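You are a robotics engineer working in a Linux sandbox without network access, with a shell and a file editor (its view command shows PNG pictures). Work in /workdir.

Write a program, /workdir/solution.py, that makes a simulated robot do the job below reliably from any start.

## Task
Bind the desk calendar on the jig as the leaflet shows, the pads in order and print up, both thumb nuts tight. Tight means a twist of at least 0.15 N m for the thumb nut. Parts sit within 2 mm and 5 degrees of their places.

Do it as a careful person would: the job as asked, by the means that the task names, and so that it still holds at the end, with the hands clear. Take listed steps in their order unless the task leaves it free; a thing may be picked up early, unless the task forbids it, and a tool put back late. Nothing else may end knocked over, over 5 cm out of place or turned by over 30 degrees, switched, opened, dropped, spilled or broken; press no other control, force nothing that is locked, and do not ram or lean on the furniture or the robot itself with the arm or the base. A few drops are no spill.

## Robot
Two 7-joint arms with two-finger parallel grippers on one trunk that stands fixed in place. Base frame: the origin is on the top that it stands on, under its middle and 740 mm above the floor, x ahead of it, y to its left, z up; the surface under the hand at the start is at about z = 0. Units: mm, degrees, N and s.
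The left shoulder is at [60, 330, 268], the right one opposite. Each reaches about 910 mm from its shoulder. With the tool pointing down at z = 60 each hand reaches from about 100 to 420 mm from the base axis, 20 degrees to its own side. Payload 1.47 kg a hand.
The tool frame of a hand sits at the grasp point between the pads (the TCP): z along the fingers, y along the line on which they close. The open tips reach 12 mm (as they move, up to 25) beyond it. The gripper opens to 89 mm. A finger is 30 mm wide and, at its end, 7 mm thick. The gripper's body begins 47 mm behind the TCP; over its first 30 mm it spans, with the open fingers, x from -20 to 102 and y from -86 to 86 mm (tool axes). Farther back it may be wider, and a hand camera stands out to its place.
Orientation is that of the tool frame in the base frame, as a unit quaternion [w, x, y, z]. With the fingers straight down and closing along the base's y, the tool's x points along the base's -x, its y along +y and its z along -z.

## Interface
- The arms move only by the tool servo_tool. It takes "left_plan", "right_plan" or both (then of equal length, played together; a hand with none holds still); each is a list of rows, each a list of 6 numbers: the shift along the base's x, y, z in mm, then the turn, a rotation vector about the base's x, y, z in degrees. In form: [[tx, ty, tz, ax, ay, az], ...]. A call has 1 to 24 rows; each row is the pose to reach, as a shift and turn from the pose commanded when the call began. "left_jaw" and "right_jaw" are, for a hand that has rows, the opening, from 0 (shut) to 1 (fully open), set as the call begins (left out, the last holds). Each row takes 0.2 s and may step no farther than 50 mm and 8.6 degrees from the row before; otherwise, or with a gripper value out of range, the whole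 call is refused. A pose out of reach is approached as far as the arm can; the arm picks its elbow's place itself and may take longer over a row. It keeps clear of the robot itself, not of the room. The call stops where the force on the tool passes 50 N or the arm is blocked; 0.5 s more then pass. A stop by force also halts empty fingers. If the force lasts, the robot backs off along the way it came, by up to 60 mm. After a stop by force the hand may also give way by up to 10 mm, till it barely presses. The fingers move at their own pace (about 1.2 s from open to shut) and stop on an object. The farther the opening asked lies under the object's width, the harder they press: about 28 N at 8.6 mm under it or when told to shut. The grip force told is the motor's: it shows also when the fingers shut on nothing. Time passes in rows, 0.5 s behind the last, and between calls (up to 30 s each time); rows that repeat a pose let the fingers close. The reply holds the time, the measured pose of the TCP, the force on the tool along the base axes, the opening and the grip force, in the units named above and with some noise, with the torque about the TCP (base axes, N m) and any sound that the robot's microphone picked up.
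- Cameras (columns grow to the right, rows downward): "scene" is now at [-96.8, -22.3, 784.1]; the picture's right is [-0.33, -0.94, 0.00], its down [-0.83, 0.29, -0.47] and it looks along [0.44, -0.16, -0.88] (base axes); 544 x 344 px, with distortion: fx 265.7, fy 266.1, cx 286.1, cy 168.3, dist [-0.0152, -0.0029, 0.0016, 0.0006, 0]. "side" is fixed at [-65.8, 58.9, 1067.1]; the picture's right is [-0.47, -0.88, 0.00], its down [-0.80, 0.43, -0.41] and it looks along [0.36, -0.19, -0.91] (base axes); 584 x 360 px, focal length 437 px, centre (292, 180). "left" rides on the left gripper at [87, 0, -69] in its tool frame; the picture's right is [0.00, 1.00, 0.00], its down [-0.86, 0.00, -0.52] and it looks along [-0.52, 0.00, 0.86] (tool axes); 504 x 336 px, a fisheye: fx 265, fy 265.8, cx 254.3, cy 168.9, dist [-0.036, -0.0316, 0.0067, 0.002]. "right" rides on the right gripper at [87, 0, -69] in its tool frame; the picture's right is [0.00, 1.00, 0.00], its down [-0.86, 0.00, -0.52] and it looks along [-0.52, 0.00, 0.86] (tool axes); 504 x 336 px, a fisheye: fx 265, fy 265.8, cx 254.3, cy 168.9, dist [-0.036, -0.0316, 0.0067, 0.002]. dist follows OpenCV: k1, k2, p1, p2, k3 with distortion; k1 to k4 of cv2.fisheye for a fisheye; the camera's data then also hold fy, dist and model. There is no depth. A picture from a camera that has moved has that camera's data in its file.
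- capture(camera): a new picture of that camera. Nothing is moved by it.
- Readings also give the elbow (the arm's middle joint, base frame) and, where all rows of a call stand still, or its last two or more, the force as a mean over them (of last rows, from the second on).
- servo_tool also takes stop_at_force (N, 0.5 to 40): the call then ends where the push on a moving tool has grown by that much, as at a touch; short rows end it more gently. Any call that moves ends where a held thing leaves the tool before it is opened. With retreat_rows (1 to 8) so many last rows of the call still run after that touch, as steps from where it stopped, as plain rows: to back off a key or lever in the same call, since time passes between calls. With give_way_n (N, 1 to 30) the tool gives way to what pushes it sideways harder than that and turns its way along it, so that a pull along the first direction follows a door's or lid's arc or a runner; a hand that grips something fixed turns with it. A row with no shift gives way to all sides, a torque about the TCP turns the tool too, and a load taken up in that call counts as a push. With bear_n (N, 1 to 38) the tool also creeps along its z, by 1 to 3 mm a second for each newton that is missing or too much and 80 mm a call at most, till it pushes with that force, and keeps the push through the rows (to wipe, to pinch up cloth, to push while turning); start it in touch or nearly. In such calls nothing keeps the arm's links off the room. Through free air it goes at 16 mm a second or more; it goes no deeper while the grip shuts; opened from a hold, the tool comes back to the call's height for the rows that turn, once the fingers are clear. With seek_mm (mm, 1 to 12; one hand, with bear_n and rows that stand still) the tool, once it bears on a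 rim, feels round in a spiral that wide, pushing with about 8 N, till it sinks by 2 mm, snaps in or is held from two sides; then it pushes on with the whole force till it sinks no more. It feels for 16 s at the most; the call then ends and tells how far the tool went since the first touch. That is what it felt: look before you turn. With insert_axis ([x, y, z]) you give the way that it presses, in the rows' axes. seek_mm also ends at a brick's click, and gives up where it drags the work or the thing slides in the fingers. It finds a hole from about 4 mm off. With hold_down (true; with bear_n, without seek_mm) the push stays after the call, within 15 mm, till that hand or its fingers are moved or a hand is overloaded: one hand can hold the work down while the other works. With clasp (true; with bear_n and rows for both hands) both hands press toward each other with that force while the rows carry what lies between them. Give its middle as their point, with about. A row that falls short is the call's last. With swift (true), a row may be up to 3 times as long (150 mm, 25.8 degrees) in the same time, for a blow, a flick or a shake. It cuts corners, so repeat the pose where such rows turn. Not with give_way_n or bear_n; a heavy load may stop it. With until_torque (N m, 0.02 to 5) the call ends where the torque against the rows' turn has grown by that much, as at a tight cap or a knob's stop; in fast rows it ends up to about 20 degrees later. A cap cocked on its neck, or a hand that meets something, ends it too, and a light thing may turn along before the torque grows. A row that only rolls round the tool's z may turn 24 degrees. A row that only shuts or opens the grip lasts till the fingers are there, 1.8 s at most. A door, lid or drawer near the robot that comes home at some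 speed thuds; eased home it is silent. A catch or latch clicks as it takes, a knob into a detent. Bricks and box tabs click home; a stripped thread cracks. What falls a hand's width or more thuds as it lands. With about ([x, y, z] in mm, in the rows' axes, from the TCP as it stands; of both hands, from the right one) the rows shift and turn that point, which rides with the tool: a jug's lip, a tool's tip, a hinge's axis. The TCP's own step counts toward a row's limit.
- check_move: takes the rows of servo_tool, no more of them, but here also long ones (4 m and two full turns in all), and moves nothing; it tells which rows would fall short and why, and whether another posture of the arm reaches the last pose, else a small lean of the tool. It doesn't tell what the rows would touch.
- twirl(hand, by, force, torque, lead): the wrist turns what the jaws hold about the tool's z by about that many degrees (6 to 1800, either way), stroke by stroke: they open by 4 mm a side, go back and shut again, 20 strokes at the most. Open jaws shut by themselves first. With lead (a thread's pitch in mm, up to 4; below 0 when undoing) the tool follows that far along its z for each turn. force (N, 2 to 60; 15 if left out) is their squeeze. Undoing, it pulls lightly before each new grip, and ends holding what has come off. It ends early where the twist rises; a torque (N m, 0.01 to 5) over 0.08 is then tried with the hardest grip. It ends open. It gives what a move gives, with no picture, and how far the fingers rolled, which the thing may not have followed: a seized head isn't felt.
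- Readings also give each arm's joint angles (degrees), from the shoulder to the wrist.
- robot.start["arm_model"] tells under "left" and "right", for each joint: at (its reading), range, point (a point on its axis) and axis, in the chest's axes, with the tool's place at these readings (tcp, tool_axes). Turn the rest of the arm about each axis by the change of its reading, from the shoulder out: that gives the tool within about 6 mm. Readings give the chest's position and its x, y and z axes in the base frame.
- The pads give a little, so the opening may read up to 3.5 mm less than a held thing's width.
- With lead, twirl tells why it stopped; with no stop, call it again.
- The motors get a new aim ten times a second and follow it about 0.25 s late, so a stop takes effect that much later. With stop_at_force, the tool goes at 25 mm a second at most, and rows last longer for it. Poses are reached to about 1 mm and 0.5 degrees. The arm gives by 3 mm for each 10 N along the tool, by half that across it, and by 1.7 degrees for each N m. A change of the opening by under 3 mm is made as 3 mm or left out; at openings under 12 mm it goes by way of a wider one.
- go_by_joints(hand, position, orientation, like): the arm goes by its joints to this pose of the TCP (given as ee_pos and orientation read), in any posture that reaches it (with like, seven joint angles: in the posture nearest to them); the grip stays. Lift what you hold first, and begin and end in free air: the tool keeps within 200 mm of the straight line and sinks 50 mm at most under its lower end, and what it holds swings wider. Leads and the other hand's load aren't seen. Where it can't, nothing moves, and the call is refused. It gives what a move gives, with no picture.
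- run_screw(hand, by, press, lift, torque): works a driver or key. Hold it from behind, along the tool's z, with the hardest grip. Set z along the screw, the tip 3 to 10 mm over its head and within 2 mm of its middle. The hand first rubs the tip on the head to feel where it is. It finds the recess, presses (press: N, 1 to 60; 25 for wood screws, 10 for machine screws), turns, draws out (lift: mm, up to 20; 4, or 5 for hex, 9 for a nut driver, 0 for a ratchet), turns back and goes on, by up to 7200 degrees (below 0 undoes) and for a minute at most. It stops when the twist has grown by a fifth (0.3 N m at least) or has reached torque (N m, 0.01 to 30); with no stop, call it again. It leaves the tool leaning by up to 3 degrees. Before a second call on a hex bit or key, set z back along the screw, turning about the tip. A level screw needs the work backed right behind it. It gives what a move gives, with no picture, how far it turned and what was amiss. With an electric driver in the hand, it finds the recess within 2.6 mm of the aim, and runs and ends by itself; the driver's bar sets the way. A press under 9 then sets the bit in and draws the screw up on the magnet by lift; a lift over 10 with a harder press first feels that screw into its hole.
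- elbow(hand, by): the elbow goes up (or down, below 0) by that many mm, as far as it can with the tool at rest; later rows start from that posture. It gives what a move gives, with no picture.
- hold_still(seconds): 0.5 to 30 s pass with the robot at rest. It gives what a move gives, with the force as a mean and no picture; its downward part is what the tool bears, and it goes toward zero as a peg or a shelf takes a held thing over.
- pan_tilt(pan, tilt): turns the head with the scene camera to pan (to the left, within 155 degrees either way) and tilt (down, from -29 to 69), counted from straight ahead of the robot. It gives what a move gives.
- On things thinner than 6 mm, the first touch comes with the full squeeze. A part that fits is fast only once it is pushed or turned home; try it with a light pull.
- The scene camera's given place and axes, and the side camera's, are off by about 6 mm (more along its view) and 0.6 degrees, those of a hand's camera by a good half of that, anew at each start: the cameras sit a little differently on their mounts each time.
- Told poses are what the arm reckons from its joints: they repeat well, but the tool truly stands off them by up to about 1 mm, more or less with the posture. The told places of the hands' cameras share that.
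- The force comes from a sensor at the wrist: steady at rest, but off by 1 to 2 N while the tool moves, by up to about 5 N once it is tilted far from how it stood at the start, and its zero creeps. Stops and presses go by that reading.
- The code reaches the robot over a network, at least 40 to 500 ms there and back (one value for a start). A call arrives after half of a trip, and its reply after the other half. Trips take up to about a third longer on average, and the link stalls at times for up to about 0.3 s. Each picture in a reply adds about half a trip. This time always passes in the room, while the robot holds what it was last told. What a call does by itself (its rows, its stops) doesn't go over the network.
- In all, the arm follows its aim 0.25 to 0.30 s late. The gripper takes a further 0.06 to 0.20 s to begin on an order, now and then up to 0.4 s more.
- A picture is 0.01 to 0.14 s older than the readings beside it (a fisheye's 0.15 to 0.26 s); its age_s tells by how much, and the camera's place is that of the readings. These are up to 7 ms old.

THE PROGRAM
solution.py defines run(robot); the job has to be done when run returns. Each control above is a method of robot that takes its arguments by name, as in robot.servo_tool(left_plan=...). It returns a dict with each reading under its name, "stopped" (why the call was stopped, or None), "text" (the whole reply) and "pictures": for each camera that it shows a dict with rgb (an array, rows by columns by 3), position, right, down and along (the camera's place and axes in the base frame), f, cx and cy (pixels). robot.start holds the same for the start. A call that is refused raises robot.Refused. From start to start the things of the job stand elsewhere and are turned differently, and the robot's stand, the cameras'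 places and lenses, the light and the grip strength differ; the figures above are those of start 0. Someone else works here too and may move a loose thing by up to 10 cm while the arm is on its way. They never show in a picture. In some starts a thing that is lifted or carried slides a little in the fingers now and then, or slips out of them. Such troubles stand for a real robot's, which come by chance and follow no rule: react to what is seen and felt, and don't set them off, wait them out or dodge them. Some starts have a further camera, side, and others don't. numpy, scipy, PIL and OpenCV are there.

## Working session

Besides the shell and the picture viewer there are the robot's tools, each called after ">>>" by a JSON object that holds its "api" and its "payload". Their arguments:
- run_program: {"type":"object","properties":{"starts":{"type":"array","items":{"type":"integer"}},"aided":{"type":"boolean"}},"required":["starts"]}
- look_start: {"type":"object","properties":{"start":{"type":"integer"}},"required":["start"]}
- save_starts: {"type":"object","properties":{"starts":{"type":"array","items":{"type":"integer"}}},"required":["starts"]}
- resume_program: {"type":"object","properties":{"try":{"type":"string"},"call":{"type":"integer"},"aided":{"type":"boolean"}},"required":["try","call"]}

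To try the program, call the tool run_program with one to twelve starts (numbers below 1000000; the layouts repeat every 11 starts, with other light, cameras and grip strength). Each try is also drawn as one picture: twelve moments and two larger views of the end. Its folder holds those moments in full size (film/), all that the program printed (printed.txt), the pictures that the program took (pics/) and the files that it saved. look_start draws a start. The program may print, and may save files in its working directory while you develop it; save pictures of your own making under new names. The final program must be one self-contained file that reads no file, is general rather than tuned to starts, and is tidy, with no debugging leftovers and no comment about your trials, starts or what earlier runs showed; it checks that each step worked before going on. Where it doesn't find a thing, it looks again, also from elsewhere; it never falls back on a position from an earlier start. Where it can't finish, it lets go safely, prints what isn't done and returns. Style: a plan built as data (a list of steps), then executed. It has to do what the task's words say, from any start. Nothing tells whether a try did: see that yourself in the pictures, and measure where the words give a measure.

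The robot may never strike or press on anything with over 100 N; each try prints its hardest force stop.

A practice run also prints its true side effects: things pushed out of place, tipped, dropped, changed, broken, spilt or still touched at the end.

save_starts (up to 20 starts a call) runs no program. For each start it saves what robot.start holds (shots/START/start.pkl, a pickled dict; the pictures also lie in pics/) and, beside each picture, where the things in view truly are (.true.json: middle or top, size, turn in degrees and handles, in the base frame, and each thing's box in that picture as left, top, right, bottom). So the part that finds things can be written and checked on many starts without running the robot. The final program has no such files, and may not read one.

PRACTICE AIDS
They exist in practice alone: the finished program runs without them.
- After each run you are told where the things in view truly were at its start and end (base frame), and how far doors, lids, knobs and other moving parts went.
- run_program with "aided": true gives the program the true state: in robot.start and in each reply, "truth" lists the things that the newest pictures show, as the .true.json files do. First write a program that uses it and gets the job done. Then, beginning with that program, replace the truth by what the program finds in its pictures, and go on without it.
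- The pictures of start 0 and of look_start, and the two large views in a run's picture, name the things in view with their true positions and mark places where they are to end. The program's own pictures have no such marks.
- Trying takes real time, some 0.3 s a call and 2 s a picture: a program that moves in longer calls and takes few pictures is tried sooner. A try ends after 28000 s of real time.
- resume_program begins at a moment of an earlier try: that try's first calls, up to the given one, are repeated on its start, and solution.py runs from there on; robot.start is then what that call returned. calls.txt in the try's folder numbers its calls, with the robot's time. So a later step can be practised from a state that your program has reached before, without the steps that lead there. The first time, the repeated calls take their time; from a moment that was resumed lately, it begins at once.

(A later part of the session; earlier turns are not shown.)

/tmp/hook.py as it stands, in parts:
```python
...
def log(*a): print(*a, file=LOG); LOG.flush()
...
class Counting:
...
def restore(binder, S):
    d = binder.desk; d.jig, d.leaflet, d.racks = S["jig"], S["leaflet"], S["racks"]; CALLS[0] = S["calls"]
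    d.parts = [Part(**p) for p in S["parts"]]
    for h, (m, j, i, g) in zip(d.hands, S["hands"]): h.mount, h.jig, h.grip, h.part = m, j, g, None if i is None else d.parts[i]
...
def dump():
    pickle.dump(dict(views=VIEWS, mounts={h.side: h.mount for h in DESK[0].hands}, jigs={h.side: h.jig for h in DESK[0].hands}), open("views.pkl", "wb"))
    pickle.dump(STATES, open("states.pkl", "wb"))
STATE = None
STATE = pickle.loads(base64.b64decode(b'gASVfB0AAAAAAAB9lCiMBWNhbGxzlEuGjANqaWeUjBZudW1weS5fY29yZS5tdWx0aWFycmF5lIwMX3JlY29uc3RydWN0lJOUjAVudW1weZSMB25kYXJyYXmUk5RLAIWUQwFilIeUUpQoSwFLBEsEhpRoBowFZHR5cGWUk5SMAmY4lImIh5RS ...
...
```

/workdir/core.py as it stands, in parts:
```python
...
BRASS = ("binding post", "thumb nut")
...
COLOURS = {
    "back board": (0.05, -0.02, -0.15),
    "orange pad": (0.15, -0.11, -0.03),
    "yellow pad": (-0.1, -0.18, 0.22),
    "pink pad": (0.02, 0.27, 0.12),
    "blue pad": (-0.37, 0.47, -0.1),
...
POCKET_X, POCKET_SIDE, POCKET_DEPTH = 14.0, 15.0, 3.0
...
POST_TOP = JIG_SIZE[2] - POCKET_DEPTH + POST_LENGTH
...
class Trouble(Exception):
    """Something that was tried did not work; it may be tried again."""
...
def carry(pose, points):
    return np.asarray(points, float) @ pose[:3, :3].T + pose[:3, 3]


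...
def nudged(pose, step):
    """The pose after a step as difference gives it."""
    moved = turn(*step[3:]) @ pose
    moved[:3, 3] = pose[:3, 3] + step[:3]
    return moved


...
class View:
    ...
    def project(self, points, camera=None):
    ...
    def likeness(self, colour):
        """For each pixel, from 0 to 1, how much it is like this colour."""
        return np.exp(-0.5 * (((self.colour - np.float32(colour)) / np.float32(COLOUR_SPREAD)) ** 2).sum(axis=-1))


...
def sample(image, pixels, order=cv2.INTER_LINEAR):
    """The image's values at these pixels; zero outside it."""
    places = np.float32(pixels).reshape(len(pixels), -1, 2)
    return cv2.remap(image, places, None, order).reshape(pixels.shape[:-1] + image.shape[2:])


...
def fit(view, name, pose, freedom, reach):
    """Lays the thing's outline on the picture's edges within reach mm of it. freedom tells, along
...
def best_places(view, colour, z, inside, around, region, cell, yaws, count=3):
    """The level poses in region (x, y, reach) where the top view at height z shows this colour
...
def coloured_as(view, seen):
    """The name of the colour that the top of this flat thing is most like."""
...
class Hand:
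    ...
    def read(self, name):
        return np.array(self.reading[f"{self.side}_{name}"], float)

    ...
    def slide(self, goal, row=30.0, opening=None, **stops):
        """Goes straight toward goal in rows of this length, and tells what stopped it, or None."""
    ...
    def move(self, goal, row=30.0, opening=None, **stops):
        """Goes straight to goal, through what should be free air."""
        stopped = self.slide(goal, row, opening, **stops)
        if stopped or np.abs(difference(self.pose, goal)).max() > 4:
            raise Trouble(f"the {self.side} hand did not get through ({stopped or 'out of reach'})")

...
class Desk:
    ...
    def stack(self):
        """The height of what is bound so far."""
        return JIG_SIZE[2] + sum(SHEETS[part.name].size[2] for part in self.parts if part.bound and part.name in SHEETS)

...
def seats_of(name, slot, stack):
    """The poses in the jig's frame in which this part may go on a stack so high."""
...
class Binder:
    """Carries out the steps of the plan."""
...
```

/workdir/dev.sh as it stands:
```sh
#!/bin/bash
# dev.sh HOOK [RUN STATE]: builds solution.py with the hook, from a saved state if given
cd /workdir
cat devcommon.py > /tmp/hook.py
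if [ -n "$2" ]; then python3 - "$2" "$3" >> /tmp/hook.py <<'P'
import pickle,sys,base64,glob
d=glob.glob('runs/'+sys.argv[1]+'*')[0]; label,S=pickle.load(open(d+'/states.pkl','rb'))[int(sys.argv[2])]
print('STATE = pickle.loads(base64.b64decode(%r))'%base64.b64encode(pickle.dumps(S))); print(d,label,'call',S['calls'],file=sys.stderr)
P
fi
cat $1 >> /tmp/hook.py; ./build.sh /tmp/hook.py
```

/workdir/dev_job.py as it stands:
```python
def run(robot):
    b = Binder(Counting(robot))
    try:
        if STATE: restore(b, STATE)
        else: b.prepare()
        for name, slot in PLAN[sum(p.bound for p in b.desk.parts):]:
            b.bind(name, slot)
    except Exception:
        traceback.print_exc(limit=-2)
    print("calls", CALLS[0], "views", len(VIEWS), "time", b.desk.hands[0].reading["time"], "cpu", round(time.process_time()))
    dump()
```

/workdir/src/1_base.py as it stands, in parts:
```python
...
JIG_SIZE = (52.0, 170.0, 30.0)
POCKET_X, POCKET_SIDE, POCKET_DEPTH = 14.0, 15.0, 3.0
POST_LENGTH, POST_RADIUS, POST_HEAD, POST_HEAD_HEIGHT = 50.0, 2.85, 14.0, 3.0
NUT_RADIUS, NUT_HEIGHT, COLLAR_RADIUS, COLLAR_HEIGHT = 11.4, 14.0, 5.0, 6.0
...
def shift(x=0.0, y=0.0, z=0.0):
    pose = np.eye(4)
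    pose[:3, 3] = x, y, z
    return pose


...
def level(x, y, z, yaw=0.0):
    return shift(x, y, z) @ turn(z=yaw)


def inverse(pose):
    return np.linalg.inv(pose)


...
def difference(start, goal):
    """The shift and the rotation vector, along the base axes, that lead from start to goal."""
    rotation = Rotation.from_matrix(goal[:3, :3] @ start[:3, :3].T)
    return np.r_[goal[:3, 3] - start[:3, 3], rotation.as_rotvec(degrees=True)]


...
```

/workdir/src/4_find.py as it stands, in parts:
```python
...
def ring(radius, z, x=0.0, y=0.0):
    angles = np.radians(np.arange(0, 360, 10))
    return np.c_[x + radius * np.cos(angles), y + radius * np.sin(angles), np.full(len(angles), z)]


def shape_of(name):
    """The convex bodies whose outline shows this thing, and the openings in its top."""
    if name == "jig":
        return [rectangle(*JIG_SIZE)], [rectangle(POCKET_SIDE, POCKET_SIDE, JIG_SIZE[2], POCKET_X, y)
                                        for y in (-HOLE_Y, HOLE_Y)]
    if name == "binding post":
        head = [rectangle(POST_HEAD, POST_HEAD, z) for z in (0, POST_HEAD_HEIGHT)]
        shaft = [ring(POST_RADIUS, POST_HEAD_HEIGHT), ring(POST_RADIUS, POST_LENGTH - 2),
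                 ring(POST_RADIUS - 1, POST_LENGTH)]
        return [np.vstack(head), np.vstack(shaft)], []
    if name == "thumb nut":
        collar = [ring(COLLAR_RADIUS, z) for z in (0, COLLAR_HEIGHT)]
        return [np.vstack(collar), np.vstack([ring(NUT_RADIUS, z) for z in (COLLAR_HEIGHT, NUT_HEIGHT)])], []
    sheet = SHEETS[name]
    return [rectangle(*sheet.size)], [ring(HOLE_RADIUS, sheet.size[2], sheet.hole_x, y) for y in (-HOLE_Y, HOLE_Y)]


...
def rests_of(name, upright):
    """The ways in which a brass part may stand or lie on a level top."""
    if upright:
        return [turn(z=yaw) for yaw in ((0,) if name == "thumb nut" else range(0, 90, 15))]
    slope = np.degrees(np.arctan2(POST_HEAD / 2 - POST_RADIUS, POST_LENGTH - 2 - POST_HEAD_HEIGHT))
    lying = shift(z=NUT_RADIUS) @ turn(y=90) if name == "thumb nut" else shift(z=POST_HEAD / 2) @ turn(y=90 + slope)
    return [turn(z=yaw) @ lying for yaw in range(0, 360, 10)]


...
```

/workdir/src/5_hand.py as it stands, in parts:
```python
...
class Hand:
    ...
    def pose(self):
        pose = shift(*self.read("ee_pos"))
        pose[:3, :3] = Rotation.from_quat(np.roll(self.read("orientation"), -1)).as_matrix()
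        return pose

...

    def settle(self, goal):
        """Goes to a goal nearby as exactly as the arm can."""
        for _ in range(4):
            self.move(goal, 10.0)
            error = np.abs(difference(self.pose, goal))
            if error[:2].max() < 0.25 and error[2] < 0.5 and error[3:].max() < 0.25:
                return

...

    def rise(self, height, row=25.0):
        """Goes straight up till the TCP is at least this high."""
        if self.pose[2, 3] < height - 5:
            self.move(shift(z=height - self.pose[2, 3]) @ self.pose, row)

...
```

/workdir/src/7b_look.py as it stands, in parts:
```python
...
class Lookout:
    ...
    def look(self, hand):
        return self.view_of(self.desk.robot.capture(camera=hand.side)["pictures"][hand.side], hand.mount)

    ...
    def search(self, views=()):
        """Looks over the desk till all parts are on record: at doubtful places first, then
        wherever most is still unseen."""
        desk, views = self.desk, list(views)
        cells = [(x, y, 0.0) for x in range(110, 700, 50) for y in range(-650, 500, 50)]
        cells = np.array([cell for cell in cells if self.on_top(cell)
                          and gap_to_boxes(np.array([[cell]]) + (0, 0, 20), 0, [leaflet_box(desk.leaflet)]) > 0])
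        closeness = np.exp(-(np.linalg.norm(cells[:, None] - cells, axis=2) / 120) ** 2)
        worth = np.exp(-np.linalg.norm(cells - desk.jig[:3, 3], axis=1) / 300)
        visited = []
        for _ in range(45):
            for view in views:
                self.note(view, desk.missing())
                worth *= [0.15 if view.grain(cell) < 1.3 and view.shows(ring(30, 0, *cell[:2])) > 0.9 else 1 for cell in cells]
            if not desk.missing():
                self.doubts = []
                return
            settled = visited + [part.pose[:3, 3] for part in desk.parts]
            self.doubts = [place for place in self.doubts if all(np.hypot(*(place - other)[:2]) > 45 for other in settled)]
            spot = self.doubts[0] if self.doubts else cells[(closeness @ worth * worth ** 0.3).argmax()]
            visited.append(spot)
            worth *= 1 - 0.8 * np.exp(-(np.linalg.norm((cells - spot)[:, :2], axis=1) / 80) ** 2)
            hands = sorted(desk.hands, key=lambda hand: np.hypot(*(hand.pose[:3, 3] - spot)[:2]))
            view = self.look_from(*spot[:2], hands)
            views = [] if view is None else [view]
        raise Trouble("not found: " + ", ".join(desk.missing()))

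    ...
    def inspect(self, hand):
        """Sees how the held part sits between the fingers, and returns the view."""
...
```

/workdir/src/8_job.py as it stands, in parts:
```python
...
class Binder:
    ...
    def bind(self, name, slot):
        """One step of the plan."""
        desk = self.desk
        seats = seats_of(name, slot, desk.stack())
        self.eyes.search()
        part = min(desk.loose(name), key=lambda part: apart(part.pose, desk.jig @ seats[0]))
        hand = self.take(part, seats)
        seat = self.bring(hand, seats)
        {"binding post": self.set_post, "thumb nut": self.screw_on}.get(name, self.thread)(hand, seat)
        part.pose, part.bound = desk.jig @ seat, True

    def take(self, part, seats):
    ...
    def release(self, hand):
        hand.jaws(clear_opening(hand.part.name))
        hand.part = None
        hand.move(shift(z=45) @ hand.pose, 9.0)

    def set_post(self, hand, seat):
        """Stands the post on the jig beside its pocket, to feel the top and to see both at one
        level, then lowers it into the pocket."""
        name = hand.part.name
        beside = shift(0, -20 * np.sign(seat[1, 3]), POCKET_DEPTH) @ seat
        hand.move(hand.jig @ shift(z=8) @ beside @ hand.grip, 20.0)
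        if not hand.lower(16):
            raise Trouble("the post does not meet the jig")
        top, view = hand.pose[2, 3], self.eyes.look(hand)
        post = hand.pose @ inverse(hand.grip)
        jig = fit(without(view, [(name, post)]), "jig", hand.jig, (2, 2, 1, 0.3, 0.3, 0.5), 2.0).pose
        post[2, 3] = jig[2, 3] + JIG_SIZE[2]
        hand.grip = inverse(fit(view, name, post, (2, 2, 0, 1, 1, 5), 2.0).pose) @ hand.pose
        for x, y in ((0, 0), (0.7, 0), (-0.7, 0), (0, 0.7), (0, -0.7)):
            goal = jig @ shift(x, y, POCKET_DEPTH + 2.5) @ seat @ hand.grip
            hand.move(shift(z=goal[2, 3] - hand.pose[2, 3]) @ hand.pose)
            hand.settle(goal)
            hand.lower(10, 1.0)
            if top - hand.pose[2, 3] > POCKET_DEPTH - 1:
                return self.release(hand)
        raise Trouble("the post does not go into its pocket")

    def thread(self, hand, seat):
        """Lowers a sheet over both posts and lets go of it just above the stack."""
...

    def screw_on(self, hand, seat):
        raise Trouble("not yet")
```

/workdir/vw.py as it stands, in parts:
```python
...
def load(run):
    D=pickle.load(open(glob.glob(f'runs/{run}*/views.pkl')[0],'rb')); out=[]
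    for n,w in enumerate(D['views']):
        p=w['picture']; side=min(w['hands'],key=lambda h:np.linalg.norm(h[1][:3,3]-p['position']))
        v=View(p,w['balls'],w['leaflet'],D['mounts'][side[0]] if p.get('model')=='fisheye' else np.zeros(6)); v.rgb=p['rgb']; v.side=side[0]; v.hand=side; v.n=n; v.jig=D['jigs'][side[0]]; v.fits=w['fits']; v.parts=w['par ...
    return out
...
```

```bash
cd /workdir && sed -i 's/POCKET_X, POCKET_SIDE, POCKET_DEPTH = 14.0, 15.0, 3.0/POCKET_X, POCKET_SIDE, POCKET_DEPTH = 14.0, 15.0, 4.0/; s/POST_LENGTH, POST_RADIUS, POST_HEAD, POST_HEAD_HEIGHT = 50.0, 2.85,/POST_LENGTH, POST_RADIUS, POST_HEAD, POST_HEAD_HEIGHT = 50.0, 3.0,/' src/1_base.py && python3 - <<'E'
s=open('/workdir/src/4_find.py').read()
s=s.replace("ring(POST_RADIUS, POST_LENGTH - 2),\n                 ring(POST_RADIUS - 1, POST_LENGTH)]","ring(POST_RADIUS, POST_LENGTH - 9),\n                 ring(POST_RADIUS - 1, POST_LENGTH)]").replace("POST_LENGTH - 2 - POST_HEAD_HEIGHT","POST_LENGTH - 9 - POST_HEAD_HEIGHT")
open('/workdir/src/4_find.py','w').write(s)
E
cat > dev_thread.py <<'E'
def run(robot):
    b = Binder(Counting(robot)); restore(b, STATE); h = b.desk.hands[1]
    seat = seats_of("back board", None, 30)[0]
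    card = lambda: inverse(h.jig @ seat) @ h.pose @ inverse(h.grip) 
    for dx, dy, dw in ((0,0,0),(0,0,0),(1,0,0),(-1,0,0),(0,1,0),(0,-1,0),(0,0,1),(0,0,-1)):
        h.move(shift(z=max(0, 52-card()[2,3])) @ h.pose, 6.0)
        h.move(h.jig @ level(dx, dy, 51, dw) @ seat @ h.grip, 20.0)
        out = [(dx, dy, dw), "start", difference(np.eye(4), card())[[0,1,5]].round(1)]
        for force in (3, 3, 6, 10):
            st = h.slide(shift(z=6 - card()[2,3]) @ h.pose, 2.5, stop_at_force=force)
            out += ["|", force, difference(np.eye(4), card())[[0,1,5]].round(1), "z %.1f" % (card()[2,3] + 30), h.read("force")[2], h.read("moment")[:2]]
            if not st: break
        print(*out)
    dump()
E
./dev.sh dev_thread.py 010 5
```

```text
runs/010_start0 ('thread',) call 134
```

>>> {"api": "resume_program", "payload": {"try": "010_start0", "call": 134}}

```text
start 0: the program ran to its end; ended at 334 s after 41 calls; force stops 0; side effects: calendar back is still touched; picture: runs/012_start0/film.png
truly, at the start (base frame, mm): back board middle [345.0, -456.0, 19.0], turned -83.0 degrees; orange pad middle [241.0, 215.0, 20.0], turned -91.0 degrees; yellow pad middle [437.0, -444.0, 20.0], turned -83.0 degrees; pink pad middle [427.0, 212.0, 20.0], turned -91.0 degrees; blue pad middle [252.0, -467.0, 20.0], turned -83.0 degrees; green cover middle [334.0, 214.0, 19.0], turned -91.0 degrees; walnut header bar middle [205.0, -90.0, 5.0], turned -87.0 degrees; binding post middle [384.0, -262.0, 25.0], turned -76.0 degrees; binding post middle [393.0, -104.0, 25.0], turned 145.0 degrees; thumb nut middle [114.0, -30.0, 7.0], turned 180.0 degrees; thumb nut middle [275.0, 21.0, 7.0], turned -56.0 degrees; leaflet middle [591.0, -110.0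, 133.0], turned -90.0 degrees; pad board middle [345.0, -456.0, 9.0], turned -83.0 degrees; pad board middle [334.0, 214.0, 9.0], turned -91.0 degrees; pocket notebook middle [597.0, -580.0, 6.0], turned -86.0 degrees
truly, at the end (base frame, mm): back board middle [283.0, -174.0, 41.0], turned -91.0 degrees; orange pad middle [241.0, 215.0, 20.0], turned -91.0 degrees; pink pad middle [427.0, 212.0, 20.0], turned -91.0 degrees; blue pad middle [252.0, -467.0, 20.0], turned -83.0 degrees; green cover middle [334.0, 214.0, 19.0], turned -91.0 degrees; walnut header bar middle [205.0, -90.0, 5.0], turned -87.0 degrees; binding post middle [300.0, -219.0, 51.0], turned -90.0 degrees; binding post middle [301.0, -130.0, 51.0], turned 90.0 degrees; thumb nut middle [114.0, -30.0, 7.0], turned 180.0 degrees; thumb nut middle [275.0, 21.0, 7.0], turned -56.0 degrees; pad board middle [334.0, 214.0, 9.0], turned -91.0 degrees; pad board middle [345.0, -456.0, 9.0], turned -83.0 degrees; leaflet middle [591.0, -110.0, 133.0], turned -90.0 degrees; twine ball middle [627.0, 390.0, 37.0], turned -86.0 degrees; scented candle middle [603.0, 160.0, 600.0], turned -93.0 degrees
(0, 0, 0) start [ 0.  -0.4 -0. ] | 3 [ 0.4 -0.1 -0. ] z 66.4 -0.2 [-0.01  0.  ] | 3 [ 0.8  0.2 -0. ] z 65.9 -0.1 [ 0.04 -0.02] | 6 [ 0.4 -0.1 -0. ] z 61.9 0.2 [0.04 0.03] | 10 [ 0.5 -0.1 -0.1] z 37.2 3.6 [0.24 0.04]
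(0, 0, 0) start [ 0.3  0.1 -0.1] | 3 [-0.4 -0.3 -0.1] z 37.1 0.4 [ 0.09 -0.01] | 3 [-0.1 -0.1 -0.1] z 37.0 0.2 [0.07 0.  ] | 6 [ 0.   0.1 -0.1] z 36.8 2.5 [ 0.21 -0.08]
(1, 0, 0) start [ 0.6 -0.5 -0.1] | 3 [ 1.4  0.1 -0.1] z 79.1 -0.3 [ 0.   -0.05] | 3 [ 1.4  0.1 -0.1] z 70.4 0.2 [ 0.08 -0.03] | 6 [ 1.7  0.4 -0.1] z 70.2 -0.5 [ 0.05 -0.01] | 10 [ 2.3 -0.  -0.1] z 70.1 -0.6 [ 0.06 -0.05]
(-1, 0, 0) start [-1.2  0.3 -0.1] | 3 [-1.   0.4 -0.1] z 36.5 -0.3 [ 0.02 -0.03]
(0, 1, 0) start [0.7 1.2 0.5] | 3 [-0.1  0.5  0.5] z 60.1 -0.3 [ 0.02 -0.01] | 3 [0.3 0.8 0.5] z 36.6 0.2 [ 0.09 -0.01] | 6 [0.3 0.8 0.5] z 36.6 0.4 [ 0.08 -0.01]
(0, -1, 0) start [ 0.4 -0.9 -0. ] | 3 [-0.1 -0.6 -0. ] z 69.6 -0.3 [0.   0.05] | 3 [ 0.6 -0.3 -0. ] z 69.4 -0.6 [ 0.05 -0.01] | 6 [ 0.3 -0.8 -0. ] z 35.9 -0.4 [0.01 0.  ]
(0, 0, 1) start [0.3 0.  1. ] | 3 [0.4 0.2 1. ] z 60.9 0.3 [-0.04  0.02] | 3 [0.4 0.2 1. ] z 60.8 0.3 [-0.03  0.01] | 6 [0.2 0.3 1. ] z 60.8 -0.2 [0. 0.] | 10 [0.2 0.4 1. ] z 37.3 4.9 [0.31 0.09]
(0, 0, -1) start [-0.3 -0.  -0.8] | 3 [ 0.   0.1 -0.8] z 38.5 -0.3 [-0.01  0.04] | 3 [-0.2  0.1 -0.8] z 38.1 0.2 [-0.02  0.05] | 6 [ 0.3  0.5 -0.8] z 37.5 3.7 [0.24 0.13]
```

```bash
cd /workdir && grep -v "text:" runs/012_start0/log.txt | cut -c1-175 | sed 's/stop_at_force/sf/; s/servo r//' | head -42; grep "text:" runs/012_start0/log.txt | head -3
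```

```text
135 252s  (2, [0.0, 0.0, 0.0, 0.0, 0.0, 0.0])  -> (282.1 -175.1 149.7 | 0.2 -0.5 90.2) F [-0.2, -0.2, -0.2] M [0.04, -0.05, -0.01] o 56.0 
136 253s  (4, [0.4, 0.3, -49.5, -0.2, 0.0, 0.0])  -> (282.5 -175.2 100.1 | 0.1 -0.1 90.2) F [-0.1, -0.1, -0.2] M [0.02, -0.03, -0.01] o 56.0 
137 255s  (19, [0.0, 0.0, -44.9, 0.0, 0.0, 0.0]) {'sf': 3} -> (282.9 -174.9 85.6 | 0.1 -0.1 90.2) F [0.1, 0.1, -0.2] M [-0.01, 0.0, -0.01] o 56.0 stopped in 
138 257s  (14, [0.0, 0.0, -30.4, 0.0, 0.0, 0.0]) {'sf': 3} -> (283.3 -174.6 85.1 | 0.1 -0.1 90.2) F [-0.1, -0.3, -0.1] M [0.04, -0.02, -0.01] o 56.0 stopped 
139 258s  (13, [0.0, 0.0, -29.9, 0.0, 0.0, 0.0]) {'sf': 6} -> (282.9 -174.8 81.1 | 0.1 0.1 90.2) F [0.4, -0.3, 0.2] M [0.04, 0.03, -0.01] o 56.0 stopped in r
140 262s  (12, [0.0, 0.0, -25.9, 0.0, 0.0, 0.0]) {'sf': 10} -> (283.0 -175.0 56.4 | 0.1 -0.4 90.1) F [0.4, -1.8, 3.6] M [0.24, 0.04, -0.02] o 56.0 
141 264s  (9, [0.0, 0.0, 44.8, 0.0, 0.0, 0.0])  -> (282.9 -174.6 100.3 | -0.0 -0.2 90.1) F [-0.2, -0.1, -0.4] M [0.01, -0.04, -0.02] o 56.0 
142 265s  (2, [-0.4, -0.2, -0.1, 0.1, 0.2, 0.1])  -> (282.8 -174.7 100.0 | 0.1 -0.2 90.1) F [-0.1, -0.1, -0.4] M [0.01, -0.04, -0.02] o 56.0 
143 270s  (19, [0.0, 0.0, -44.8, 0.0, 0.0, 0.0]) {'sf': 3} -> (282.1 -175.1 56.3 | 0.2 -0.3 90.1) F [-0.2, -0.3, 0.4] M [0.09, -0.01, 0.02] o 56.0 stopped in
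144 271s  (2, [0.0, 0.0, -1.1, 0.0, 0.0, 0.0]) {'sf': 3} -> (282.4 -174.9 56.2 | 0.2 -0.3 90.1) F [0.2, -0.3, 0.2] M [0.07, 0.0, -0.01] o 56.0 stopped in row
145 272s  (2, [0.0, 0.0, -1.0, 0.0, 0.0, 0.0]) {'sf': 6} -> (282.5 -174.8 56.0 | 0.1 -0.6 90.1) F [-0.9, -1.2, 2.5] M [0.21, -0.08, 0.04] o 56.0 
146 275s  (9, [0.0, 0.0, 45.2, 0.0, 0.0, 0.0])  -> (282.1 -174.9 100.2 | -0.0 -0.2 90.1) F [0.0, -0.2, -0.6] M [0.04, -0.02, -0.01] o 56.0 
147 276s  (2, [1.4, 0.1, -0.0, 0.1, 0.2, 0.1])  -> (283.1 -175.3 100.0 | 0.1 -0.2 90.1) F [-0.2, -0.1, -0.6] M [0.02, -0.04, 0.0] o 56.0 
148 277s  (19, [0.0, 0.0, -44.8, 0.0, 0.0, 0.0]) {'sf': 3} -> (283.9 -174.7 98.3 | 0.1 -0.2 90.1) F [-0.2, 0.0, -0.3] M [0.0, -0.05, -0.01] o 56.0 stopped in
149 279s  (19, [0.0, 0.0, -43.1, 0.0, 0.0, 0.0]) {'sf': 3} -> (283.9 -174.7 89.6 | 0.1 -0.2 90.1) F [-0.2, -0.5, 0.2] M [0.08, -0.03, 0.0] o 56.0 stopped in 
150 281s  (15, [0.0, 0.0, -34.4, 0.0, 0.0, 0.0]) {'sf': 6} -> (284.2 -174.5 89.4 | 0.2 -0.5 90.1) F [0.0, -0.3, -0.5] M [0.05, -0.01, 0.0] o 56.0 stopped in 
151 282s  (15, [0.0, 0.0, -34.2, 0.0, 0.0, 0.0]) {'sf': 10} -> (284.8 -174.9 89.3 | 0.2 -0.5 90.1) F [-0.3, -0.3, -0.6] M [0.06, -0.05, 0.0] o 56.0 stopped i
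152 284s  (3, [0.0, 0.0, 11.9, 0.0, 0.0, 0.0])  -> (283.5 -175.3 101.4 | 0.2 -0.5 90.1) F [-0.1, -0.3, -0.4] M [0.05, -0.04, 0.0] o 56.0 
153 285s  (2, [-2.0, 0.5, -1.2, -0.2, 0.0, 0.1])  -> (281.3 -174.6 99.9 | 0.2 -0.5 90.1) F [-0.3, 0.0, -0.3] M [0.0, -0.06, -0.01] o 56.0 
154 289s  (19, [0.0, 0.0, -44.7, 0.0, 0.0, 0.0]) {'sf': 3} -> (281.5 -174.5 55.7 | 0.2 -0.5 90.1) F [-0.1, -0.2, -0.3] M [0.02, -0.03, -0.01] o 56.0 
155 292s  (9, [0.0, 0.0, 45.5, 0.0, 0.0, 0.0])  -> (281.8 -174.4 101.1 | 0.2 -0.5 90.1) F [0.0, -0.3, -0.4] M [0.04, -0.02, 0.0] o 56.0 
156 293s  (2, [0.7, 0.6, -0.9, -0.2, 0.0, 0.1])  -> (283.2 -173.5 99.7 | 0.2 -0.0 90.6) F [0.2, -0.4, -0.4] M [0.06, 0.02, 0.0] o 56.0 
157 296s  (19, [0.0, 0.0, -44.5, 0.0, 0.0, 0.0]) {'sf': 3} -> (282.5 -174.2 79.3 | 0.3 -0.0 90.6) F [0.0, -0.2, -0.3] M [0.02, -0.01, 0.0] o 56.0 stopped in 
158 299s  (11, [0.0, 0.0, -24.1, 0.0, 0.0, 0.0]) {'sf': 3} -> (282.8 -174.0 55.8 | 0.2 -0.1 90.6) F [0.1, -0.8, 0.2] M [0.09, -0.01, -0.01] o 56.0 stopped in
159 300s  (2, [0.0, 0.0, -0.6, 0.0, 0.0, 0.0]) {'sf': 6} -> (282.8 -174.0 55.8 | 0.2 -0.1 90.6) F [-0.2, -1.0, 0.4] M [0.08, -0.01, 0.01] o 56.0 
160 303s  (9, [0.0, 0.0, 45.4, 0.0, 0.0, 0.0])  -> (282.4 -174.1 100.4 | 0.2 -0.0 90.6) F [0.2, 0.1, -0.7] M [-0.01, 0.01, 0.0] o 56.0 
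161 304s  (2, [0.1, -1.7, -0.2, 0.2, 0.0, -0.5])  -> (282.9 -175.6 100.3 | 0.2 -0.0 90.2) F [-0.1, -0.1, -0.4] M [0.0, -0.03, 0.0] o 56.0 
162 306s  (20, [0.0, 0.0, -45.1, 0.0, 0.0, 0.0]) {'sf': 3} -> (282.5 -175.3 88.8 | 0.3 -0.0 90.2) F [0.4, 0.0, -0.3] M [0.0, 0.05, -0.01] o 56.0 stopped in r
163 307s  (15, [0.0, 0.0, -33.6, 0.0, 0.0, 0.0]) {'sf': 3} -> (283.2 -175.0 88.6 | 0.3 -0.0 90.2) F [0.1, -0.3, -0.6] M [0.05, -0.01, 0.0] o 56.0 stopped in 
164 311s  (15, [0.0, 0.0, -33.4, 0.0, 0.0, 0.0]) {'sf': 6} -> (282.8 -175.6 55.1 | 0.2 -0.1 90.2) F [0.1, -0.1, -0.4] M [0.01, 0.0, 0.0] o 56.0 
165 314s  (9, [0.0, 0.0, 46.1, 0.0, 0.0, 0.0])  -> (282.9 -175.7 102.0 | 0.2 -0.1 90.2) F [0.2, 0.0, -0.4] M [0.01, 0.01, -0.01] o 56.0 
166 315s  (2, [-0.4, 0.8, -1.8, 0.2, -0.1, 1.0])  -> (282.8 -174.9 99.4 | 0.1 -0.6 91.1) F [0.2, 0.1, -0.3] M [-0.02, 0.01, -0.01] o 56.0 
167 318s  (19, [0.0, 0.0, -44.2, 0.0, 0.0, 0.0]) {'sf': 3} -> (282.9 -174.7 80.1 | 0.2 -0.5 91.1) F [0.1, 0.0, 0.3] M [-0.04, 0.02, -0.01] o 56.0 stopped in 
168 319s  (11, [0.0, 0.0, -24.9, 0.0, 0.0, 0.0]) {'sf': 3} -> (282.8 -174.7 80.0 | -0.0 -0.5 91.1) F [0.4, -0.1, 0.3] M [-0.03, 0.01, -0.01] o 56.0 stopped i
169 320s  (11, [0.0, 0.0, -24.8, 0.0, 0.0, 0.0]) {'sf': 6} -> (282.6 -174.7 80.0 | -0.0 -0.6 91.1) F [0.2, 0.0, -0.2] M [0.0, 0.0, -0.01] o 56.0 stopped in r
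170 323s  (11, [0.0, 0.0, -24.8, 0.0, 0.0, 0.0]) {'sf': 10} -> (282.8 -174.7 56.5 | 0.4 -1.1 91.1) F [-0.7, -2.2, 4.9] M [0.31, 0.09, 0.07] o 56.0 
171 326s  (9, [0.0, 0.0, 44.7, 0.0, 0.0, 0.0])  -> (282.4 -174.7 100.2 | 0.2 -0.5 91.1) F [0.1, -0.1, -0.4] M [0.02, 0.0, -0.01] o 56.0 
172 327s  (2, [0.1, -0.0, -0.0, -0.2, 0.0, -2.0])  -> (282.3 -174.7 99.9 | 0.4 0.1 89.4) F [0.4, 0.0, -0.2] M [0.01, 0.03, -0.01] o 56.0 
173 332s  (19, [0.0, 0.0, -44.7, 0.0, 0.0, 0.0]) {'sf': 3} -> (282.6 -174.6 57.7 | 0.4 0.1 89.4) F [0.2, 0.1, -0.3] M [-0.01, 0.04, 0.0] o 56.0 stopped in ro
174 333s  (3, [0.0, 0.0, -2.5, 0.0, 0.0, 0.0]) {'sf': 3} -> (282.4 -174.6 57.3 | 0.4 -0.1 89.4) F [0.2, 0.1, 0.2] M [-0.02, 0.05, 0.0] o 56.0 stopped in row 
175 334s  (2, [0.0, 0.0, -2.1, 0.0, 0.0, 0.0]) {'sf': 6} -> (282.9 -174.4 56.7 | 0.5 -0.5 89.3) F [-0.6, -1.2, 3.7] M [0.24, 0.13, 0.07] o 56.0 
    text: right joints allow a turn about the tool's z of: [100.0, -350.0] | stopped in row 8 (right hand): the force on the tool changed by as much as was asked; the commanded pose now lies on the row's line, as far along as the tool got
    text: right joints allow a turn about the tool's z of: [100.0, -350.0] | stopped in row 2 (right hand): the force on the tool changed by as much as was asked; the commanded pose now lies on the row's line, as far along as the tool got
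    text: right joints allow a turn about the tool's z of: [100.0, -350.0] | stopped in row 5 (right hand): the force on the tool changed by as much as was asked; the commanded pose now lies on the row's line, as far along as the tool got
```

```bash
cd /workdir && python3 - <<'E'
s=open('src/5_hand.py').read()
a=s.index('    def settle('); b=s.index('    def rise(')
s=s[:a]+'''    def settle(self, goal, row=10.0):
        """Goes to a goal nearby as exactly as the joints, which stick a little, allow."""
        for _ in range(3):
            self.move(goal, row)
            error = difference(self.pose, goal)
            if np.hypot(*error[:2]) < 0.5 and np.abs(error[2:]).max() < 1:
                return

    def lower(self, depth, row=1.5, force=3.0):
        """Goes down by depth or till something is touched, and tells whether that happened."""
        return self.slide(shift(z=-depth) @ self.pose, row, stop_at_force=force) is not None

    def ease_down(self, goal, enough, force):
        """Lowers the tool toward goal till it is under the height enough, and tells whether it got
        there. Where it is held up, it lifts a little and tries beside, in a widening spiral."""
        centre, deepest, tries = goal, np.inf, 0
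        while tries < 16:
            bearing, radius = 2.4 * tries, 0.5 * np.sqrt(tries)
            aim = nudged(centre, radius * np.array([np.cos(bearing), np.sin(bearing), 0, 0, 0, 0.4 * np.sin(tries)]))
            self.settle(shift(z=self.pose[2, 3] - aim[2, 3]) @ aim)
            self.slide(aim, 2.0, stop_at_force=force)
            if self.pose[2, 3] < enough:
                return True
            if self.pose[2, 3] < deepest - 2.5:
                centre, deepest, tries = aim, self.pose[2, 3], 0
            tries += 1
            self.move(shift(z=2) @ self.pose)
        return False

'''+s[b:]
open('src/5_hand.py','w').write(s)
s=open('src/8_job.py').read()
a=s.index('        for x, y in ((0, 0), (0.7'); b=s.index('    def screw_on')
s=s[:a]+'''        hand.move(shift(z=3) @ hand.pose)
        if not hand.ease_down(jig @ shift(z=-3) @ seat @ hand.grip, top - POCKET_DEPTH + 1.5, 3.0):
            raise Trouble("the post does not go into its pocket")

    def thread(self, hand, seat):
        """Lowers a sheet over both posts, till the fingertips are just above the stack."""
        over = shift(z=POST_TOP - seat[2, 3]) @ seat
        hand.move(hand.jig @ shift(z=12) @ over @ hand.grip, 20.0)
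        self.eyes.inspect(hand)
        hand.move(hand.jig @ shift(z=5) @ over @ hand.grip)
        goal = hand.jig @ shift(z=3) @ seat @ hand.grip
        if not hand.ease_down(goal, goal[2, 3] + 2.5, 7.0):
            raise Trouble("the sheet does not go down the posts")

'''+s[b:]
s=s.replace('''        part.pose, part.bound = desk.jig @ seat, True
''','''        self.release(hand)
        seen = fit(self.eyes.look(hand), name, hand.jig @ seat, (2, 2, 2, 2, 2, 2), 3.0)
        part.pose, part.bound = desk.jig @ seat, True
''')
s=s.replace("                return self.release(hand)\n","")
s=s.replace('''        raise Trouble("not yet")''','''        raise Trouble("not yet")''')
open('src/8_job.py','w').write(s)
s=open('src/7b_look.py').read()
s=s.replace('''            settled = visited + [part.pose[:3, 3] for part in desk.parts]
            self.doubts = [place for place in self.doubts if all(np.hypot(*(place - other)[:2]) > 45 for other in settled)]
''','''            settled = [(spot, 45) for spot in visited] + [(part.pose[:3, 3], 20 if part.name in BRASS else 110) for part in desk.parts]
            self.doubts = [place for place in self.doubts
                           if all(np.hypot(*(place - other)[:2]) > reach for other, reach in settled)]
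''')
open('src/7b_look.py','w').write(s)
E
./dev.sh dev_job.py 010 4
```

```text
runs/010_start0 ('bind', 'back board', None) call 117
```

>>> {"api": "resume_program", "payload": {"try": "010_start0", "call": 117}}

```text
start 0: the program ran to its end; ended at 476 s after 148 calls; force stops 0; side effects: none; picture: runs/013_start0/film.png
truly, at the start (base frame, mm): back board middle [345.0, -456.0, 19.0], turned -83.0 degrees; orange pad middle [241.0, 215.0, 20.0], turned -91.0 degrees; yellow pad middle [437.0, -444.0, 20.0], turned -83.0 degrees; pink pad middle [427.0, 212.0, 20.0], turned -91.0 degrees; blue pad middle [252.0, -467.0, 20.0], turned -83.0 degrees; green cover middle [334.0, 214.0, 19.0], turned -91.0 degrees; walnut header bar middle [205.0, -90.0, 5.0], turned -87.0 degrees; binding post middle [384.0, -262.0, 25.0], turned -76.0 degrees; binding post middle [393.0, -104.0, 25.0], turned 145.0 degrees; thumb nut middle [114.0, -30.0, 7.0], turned 180.0 degrees; thumb nut middle [275.0, 21.0, 7.0], turned -56.0 degrees; leaflet middle [591.0, -110.0, 133.0], turned -90.0 degrees; pad board middle [345.0, -456.0, 9.0], turned -83.0 degrees; pad board middle [334.0, 214.0, 9.0], turned -91.0 degrees; pocket notebook middle [597.0, -580.0, 6.0], turned -86.0 degrees
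truly, at the end (base frame, mm): back board middle [282.0, -174.0, 31.0], turned -89.0 degrees; orange pad middle [282.0, -175.0, 36.0], turned -90.0 degrees; yellow pad middle [282.0, -175.0, 42.0], turned -90.0 degrees; pink pad middle [282.0, -175.0, 48.0], turned -90.0 degrees; blue pad middle [282.0, -175.0, 54.0], turned -90.0 degrees; green cover middle [282.0, -175.0, 58.0], turned -89.0 degrees; walnut header bar middle [205.0, -90.0, 5.0], turned -87.0 degrees; binding post middle [300.0, -220.0, 51.0], turned -90.0 degrees; binding post middle [300.0, -130.0, 51.0], turned 90.0 degrees; thumb nut middle [114.0, -30.0, 7.0], turned 180.0 degrees; thumb nut middle [275.0, 21.0, 7.0], turned -56.0 degrees; pad board middle [345.0, -456.0, 9.0], turned -83.0 degrees; pad board middle [334.0, 214.0, 9.0], turned -91.0 degrees; pocket notebook middle [597.0, -580.0, 6.0], turned -86.0 degrees; leaflet middle [591.0, -110.0, 133.0], turned -90.0 degrees
Traceback (most recent call last):
  File "solution.py", line 1315, in take
    if self.eyes.locate(hand, part) < 8:
       ~~~~~~~~~~~~~~~~^^^^^^^^^^^^
  File "solution.py", line 1232, in locate
    raise Trouble(f"the {part.name} is no longer where it was")
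<run_path>.Trouble: the header bar is no longer where it was
calls 265 views 37 time 475.7 cpu 18
```

```bash
cd /workdir && cat > lg.sh <<'E'
#!/bin/bash
# lg.sh RUN [grep pattern]
grep -v "^    text: .*\(force on the tool changed\)" runs/$1*/log.txt | sed "s/stop_at_force/sf/; s/servo //; s/stopped in row.*changed by.*/STOP/; s/np.float64//; s/0\.0, 0\.0, 0\.0\]/]/; s/\(_jaw': [0-9]\.[0-9][0-9]\)[0-9]*/\1/" | grep -E "${2:-.}" | cut -c1-${3:-170}
E
chmod +x lg.sh; ./lg.sh 013 "=====|STOP|fit bind|TROUBLE|choose|fit locate"; ./lg.sh 013 | tail -12; python3 vw.py 013 1.5 - 34 35 36
```

```text
===== 0 ('bind', 'back board', None) call 117 cpu 1
    choose back board (347.4 -454.9 16.9 | 0.0 0.0 7.3) ('right', (0.87), '(347.4 -454.9 36.0 | 0.0 -0.0 97.3)', [-19.0, -31.0, 25.0, 142.0, 14.0, 66.0, -12.0])
===== 1 ('thread',) call 131 cpu 3
136 254s r (24, [-0.2, 0.3, -44.7, -0.1, -0.4, -0.2]) {'sf': 7.0} -> (282.3 -174.7 86.2 | 1.3 -0.2 90.2) F [-0.3, -0.1, -0.2] M [0.03, -0.05, -0.01] o 56.0 STOP
139 258s r (20, [-0.3, 0.0, -36.7, -0.2, -0.2, 0.1]) {'sf': 7.0} -> (282.7 -174.5 85.8 | 1.1 -0.1 90.0) F [0.0, -0.2, -0.2] M [0.03, -0.03, 0.0] o 56.0 STOP
144 268s r (20, [0.2, -0.3, -37.4, 0.4, 0.1, 0.3]) {'sf': 7.0} -> (282.7 -175.4 52.9 | 1.1 -0.0 90.6) F [-0.3, -0.5, 0.8] M [0.05, -0.02, -0.01] o 56.0 STOP
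    fit bind back board (283.9 -175.2 30.3 | 0.2 -0.7 0.7) d [ 0.27 -0.65  0.27  0.25 -0.68  0.54] shown 1.00 sup 0.85 open 0.75 miss 0.43
===== 2 ('bind', 'orange pad', None) call 147 cpu 4
    choose orange pad (240.9 216.7 17.6 | 0.0 0.0 -1.1) ('right', (0.88), '(240.9 212.7 38.4 | 0.0 10.0 -91.1)', [-19.0, -31.0, 25.0, 142.0, 14.0, 66.0, -12.0])
===== 3 ('thread',) call 163 cpu 6
    fit bind orange pad (283.2 -174.4 33.3 | -0.5 -1.0 0.3) d [-0.46  0.14  0.33 -0.54 -1.01  0.04] shown 1.00 sup 0.95 open 0.79 miss 0.37
===== 4 ('bind', 'yellow pad', None) call 171 cpu 7
    choose yellow pad (439.3 -443.8 17.2 | 0.0 0.0 7.3) ('right', (1.0), '(439.3 -443.8 36.2 | 0.0 -0.0 97.3)', [-19.0, -31.0, 25.0, 142.0, 14.0, 66.0, -12.0])
===== 5 ('thread',) call 184 cpu 9
    fit bind yellow pad (283.5 -175.4 38.8 | 0.1 -0.2 0.1) d [-0.19 -0.87 -0.22  0.14 -0.21 -0.16] shown 1.00 sup 0.99 open 0.82 miss 0.26
===== 6 ('bind', 'pink pad', None) call 192 cpu 9
    choose pink pad (427.5 212.7 19.0 | 0.0 0.0 -0.9) ('left', (0.76), '(427.1 189.7 38.1 | 0.0 -0.0 89.1)', [-45.0, -28.0, 0.0, 143.0, 0.0, 65.0, -0.0])
===== 7 ('thread',) call 206 cpu 12
    fit bind pink pad (282.4 -173.9 44.9 | 0.1 0.2 -0.0) d [-0.03 -0.59 -0.06  0.07  0.19 -0.04] shown 1.00 sup 0.96 open 0.78 miss 0.31
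===== 8 ('bind', 'blue pad', None) call 214 cpu 12
    choose blue pad (253.1 -464.9 17.9 | 0.0 0.0 7.1) ('right', (0.86), '(254.6 -476.8 37.0 | 0.0 -0.0 97.1)', [-19.0, -31.0, 25.0, 142.0, 14.0, 66.0, -12.0])
===== 9 ('thread',) call 228 cpu 14
    fit bind blue pad (283.9 -174.5 51.1 | 0.2 -0.5 0.1) d [ 0.28  0.06  0.14  0.21 -0.54 -0.14] shown 1.00 sup 0.98 open 0.71 miss 0.30
===== 10 ('bind', 'green cover', None) call 237 cpu 14
    choose green cover (333.6 214.9 16.6 | 0.0 0.0 -1.0) ('left', (0.85), '(333.6 214.9 35.6 | 0.0 -0.0 89.0)', [-45.0, -28.0, 0.0, 143.0, 0.0, 65.0, -0.0])
===== 11 ('thread',) call 251 cpu 16
256 463s l (12, [-0.3, 0.4, -21.4, -0.2, -0.3, -0.1]) {'sf': 7.0} -> (282.8 -173.8 85.5 | -0.3 -0.2 90.1) F [-0.3, 1.2, -0.4] M [-0.17, -0.04, 0.0] o 56.0 STOP
    fit bind green cover (282.1 -173.7 56.9 | 0.4 -0.6 0.6) d [-0.34 -0.4  -0.08  0.41 -0.63  0.56] shown 1.00 sup 1.00 open 0.78 miss 0.34
===== 12 ('bind', 'header bar', None) call 262 cpu 17
    choose header bar (207.6 -91.7 4.0 | 0.0 0.0 -177.2) ('left', (0.88), '(206.5 -68.7 26.6 | 0.0 -0.0 92.8)', [-45.0, -28.0, 0.0, 143.0, 0.0, 65.0, -0.0])
    fit locate header bar (205.8 -89.8 3.5 | 0.0 0.0 -177.4) d [-1.76  1.83 -0.5   0.    0.   -0.15] shown 1.00 sup 0.71 open 0.81 miss 0.61
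!!! TROUBLE the header bar is no longer where it was
260 470s l (5, [0.0, 0.0, 0.0, ]) {'left_jaw': 0.79} -> (281.8 -173.5 79.4 | 0.1 -0.1 90.6) F [-0.2, 0.9, -0.3] M [-0.13, -0.03, 0.0] o 70.7 
261 472s l (7, [0.0, 0.0, 45.0, ])  -> (281.3 -173.3 124.2 | 0.1 -0.1 90.6) F [-0.1, 0.7, -0.2] M [-0.1, -0.01, 0.0] o 70.7 
262 capture {'camera': 'left'} view 35
    fit bind green cover (282.1 -173.7 56.9 | 0.4 -0.6 0.6) d [-0.34 -0.4  -0.08  0.41 -0.63  0.56] shown 1.00 sup 1.00 open 0.78 miss 0.34
===== 12 ('bind', 'header bar', None) call 262 cpu 17
    choose header bar (207.6 -91.7 4.0 | 0.0 0.0 -177.2) ('left', (0.88), '(206.5 -68.7 26.6 | 0.0 -0.0 92.8)', [-45.0, -28.0, 0.0, 143.0, 0.0, 65.0, -0.0])
263 474s l (3, [0.0, 0.0, 25.8, ])  -> (281.2 -173.2 150.0 | 0.1 -0.1 90.6) F [0.0, 0.7, 0.0] M [-0.1, 0.0, 0.0] o 70.7 
264 476s go_by l   -> (206.5 -68.7 150.9 | -0.2 0.2 92.8) F [-0.3, 1.0, -0.5] M [-0.16, -0.04, 0.0] o 70.7 
265 capture {'camera': 'left'} view 36
    seen thumb nut (115.3 -29.7 -0.0 | 0.0 0.0 0.0) grain 0.99 sup 1.00
    fit locate header bar (205.8 -89.8 3.5 | 0.0 0.0 -177.4) d [-1.76  1.83 -0.5   0.    0.   -0.15] shown 1.00 sup 0.71 open 0.81 miss 0.61
!!! TROUBLE the header bar is no longer where it was
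```

View /tmp/m.png

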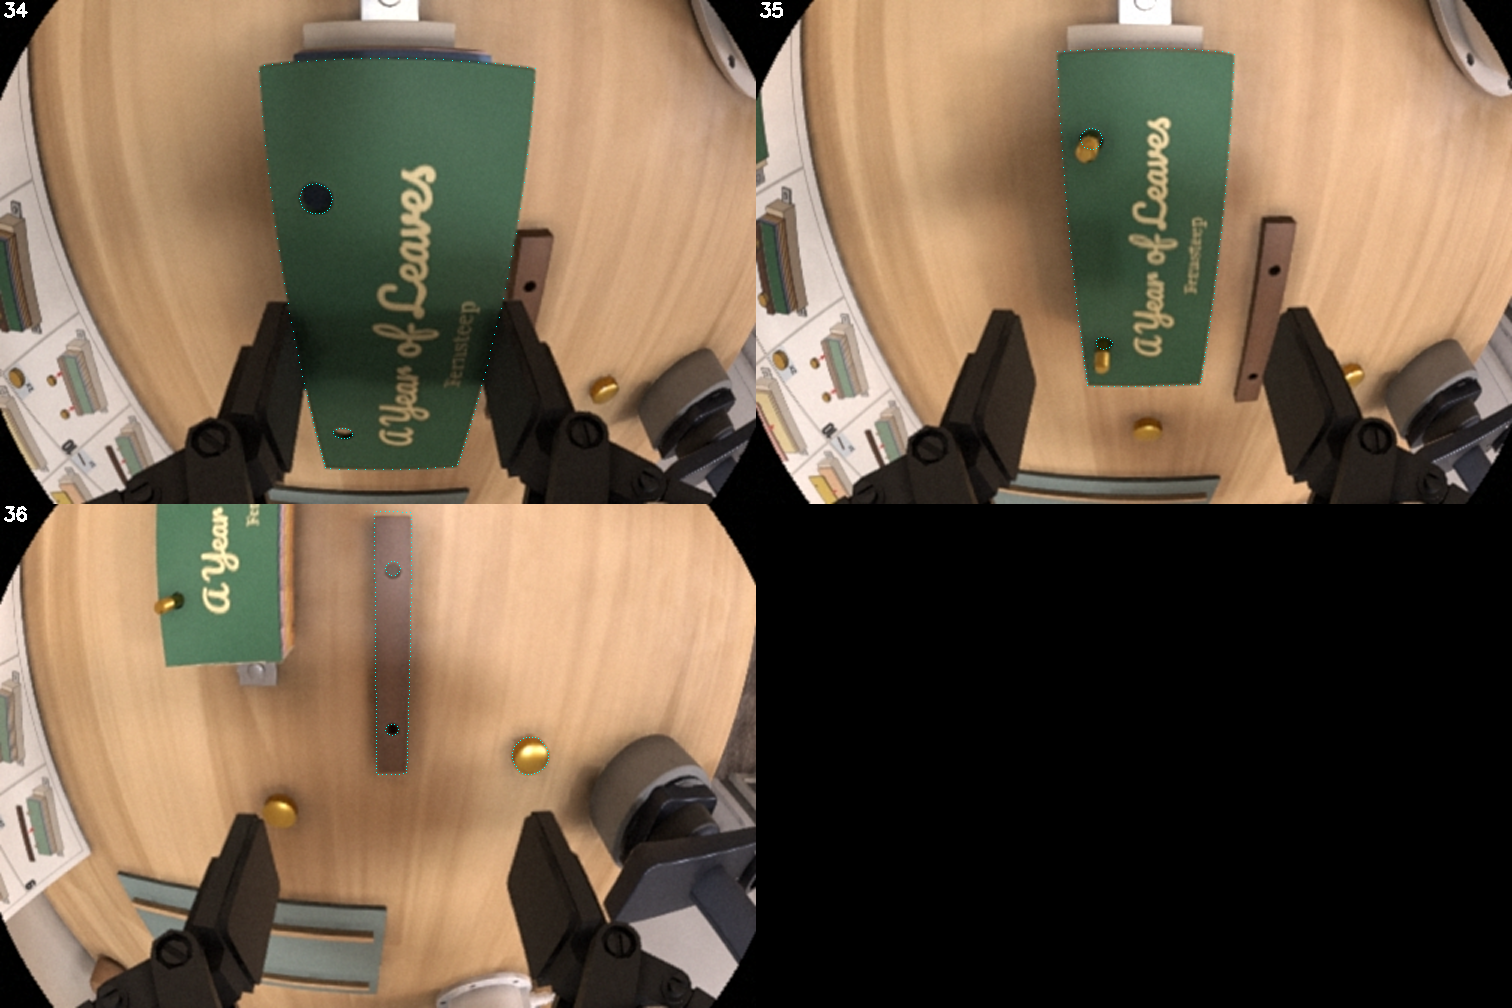

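```bash
cd /workdir && python3 - <<'E'
from vw import *
V=load('013'); v=V[36]; name='header bar'
print((v.likeness(COLOURS[name])*v.free>.6).sum())
P=best_places(v,COLOURS[name],13,lambda u,v:(abs(u)<=9)&(abs(v)<=75),lambda u,v:(abs(u)<=19)&(abs(v)<=85),(207,-91,130),3,np.arange(-90,90,4))
for sc,p in P:
    s=fit(v,name,p@level(0,0,-9,0),(10,10,5,0,0,10),6); print(round(sc,2),p[:3,3],s.pose[:3,3],s.shown,s.support,s.openings,coloured_as(v,s))
print(sample(v.colour,v.project(carry(level(205.5,-89,9,2.6),np.c_[np.full(9,5),np.linspace(-70,70,9),np.zeros(9)]))))
print(sample(v.colour,v.project(carry(level(205.5,-89,0,2.6),np.c_[np.full(9,-15),np.linspace(-70,70,9),np.zeros(9)]))))
E
```

```text
5253
0.27 [210. -88.  13.] [209.79 -87.67  -0.08] 1.0 0.39285714285714285 0.46153846153846156 header bar
0.26 [ 312. -187.   13.] [ 312.34 -189.82    3.88] 0.15714285714285714 0.5 0.0 None
0.26 [204. -52.  13.] [203.99 -54.31   0.3 ] 1.0 0.5714285714285714 0.15384615384615385 header bar
[[ 0.    0.19 -0.52]
 [-0.01  0.18 -0.46]
 [-0.    0.18 -0.44]
 [ 0.04  0.14 -0.6 ]
 [ 0.09  0.08 -0.8 ]
 [ 0.14  0.01 -1.  ]
 [ 0.11  0.04 -0.97]
 [ 0.11  0.02 -1.  ]
 [ 0.12  0.   -1.04]]
[[-0.01  0.09 -0.03]
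 [-0.02  0.05 -0.11]
 [ 0.01  0.04 -0.2 ]
 [ 0.03  0.03 -0.27]
 [ 0.02  0.04 -0.36]
 [ 0.08 -0.05 -0.62]
 [ 0.1  -0.04 -0.64]
 [ 0.08 -0.04 -0.56]
 [ 0.07 -0.04 -0.52]]
```

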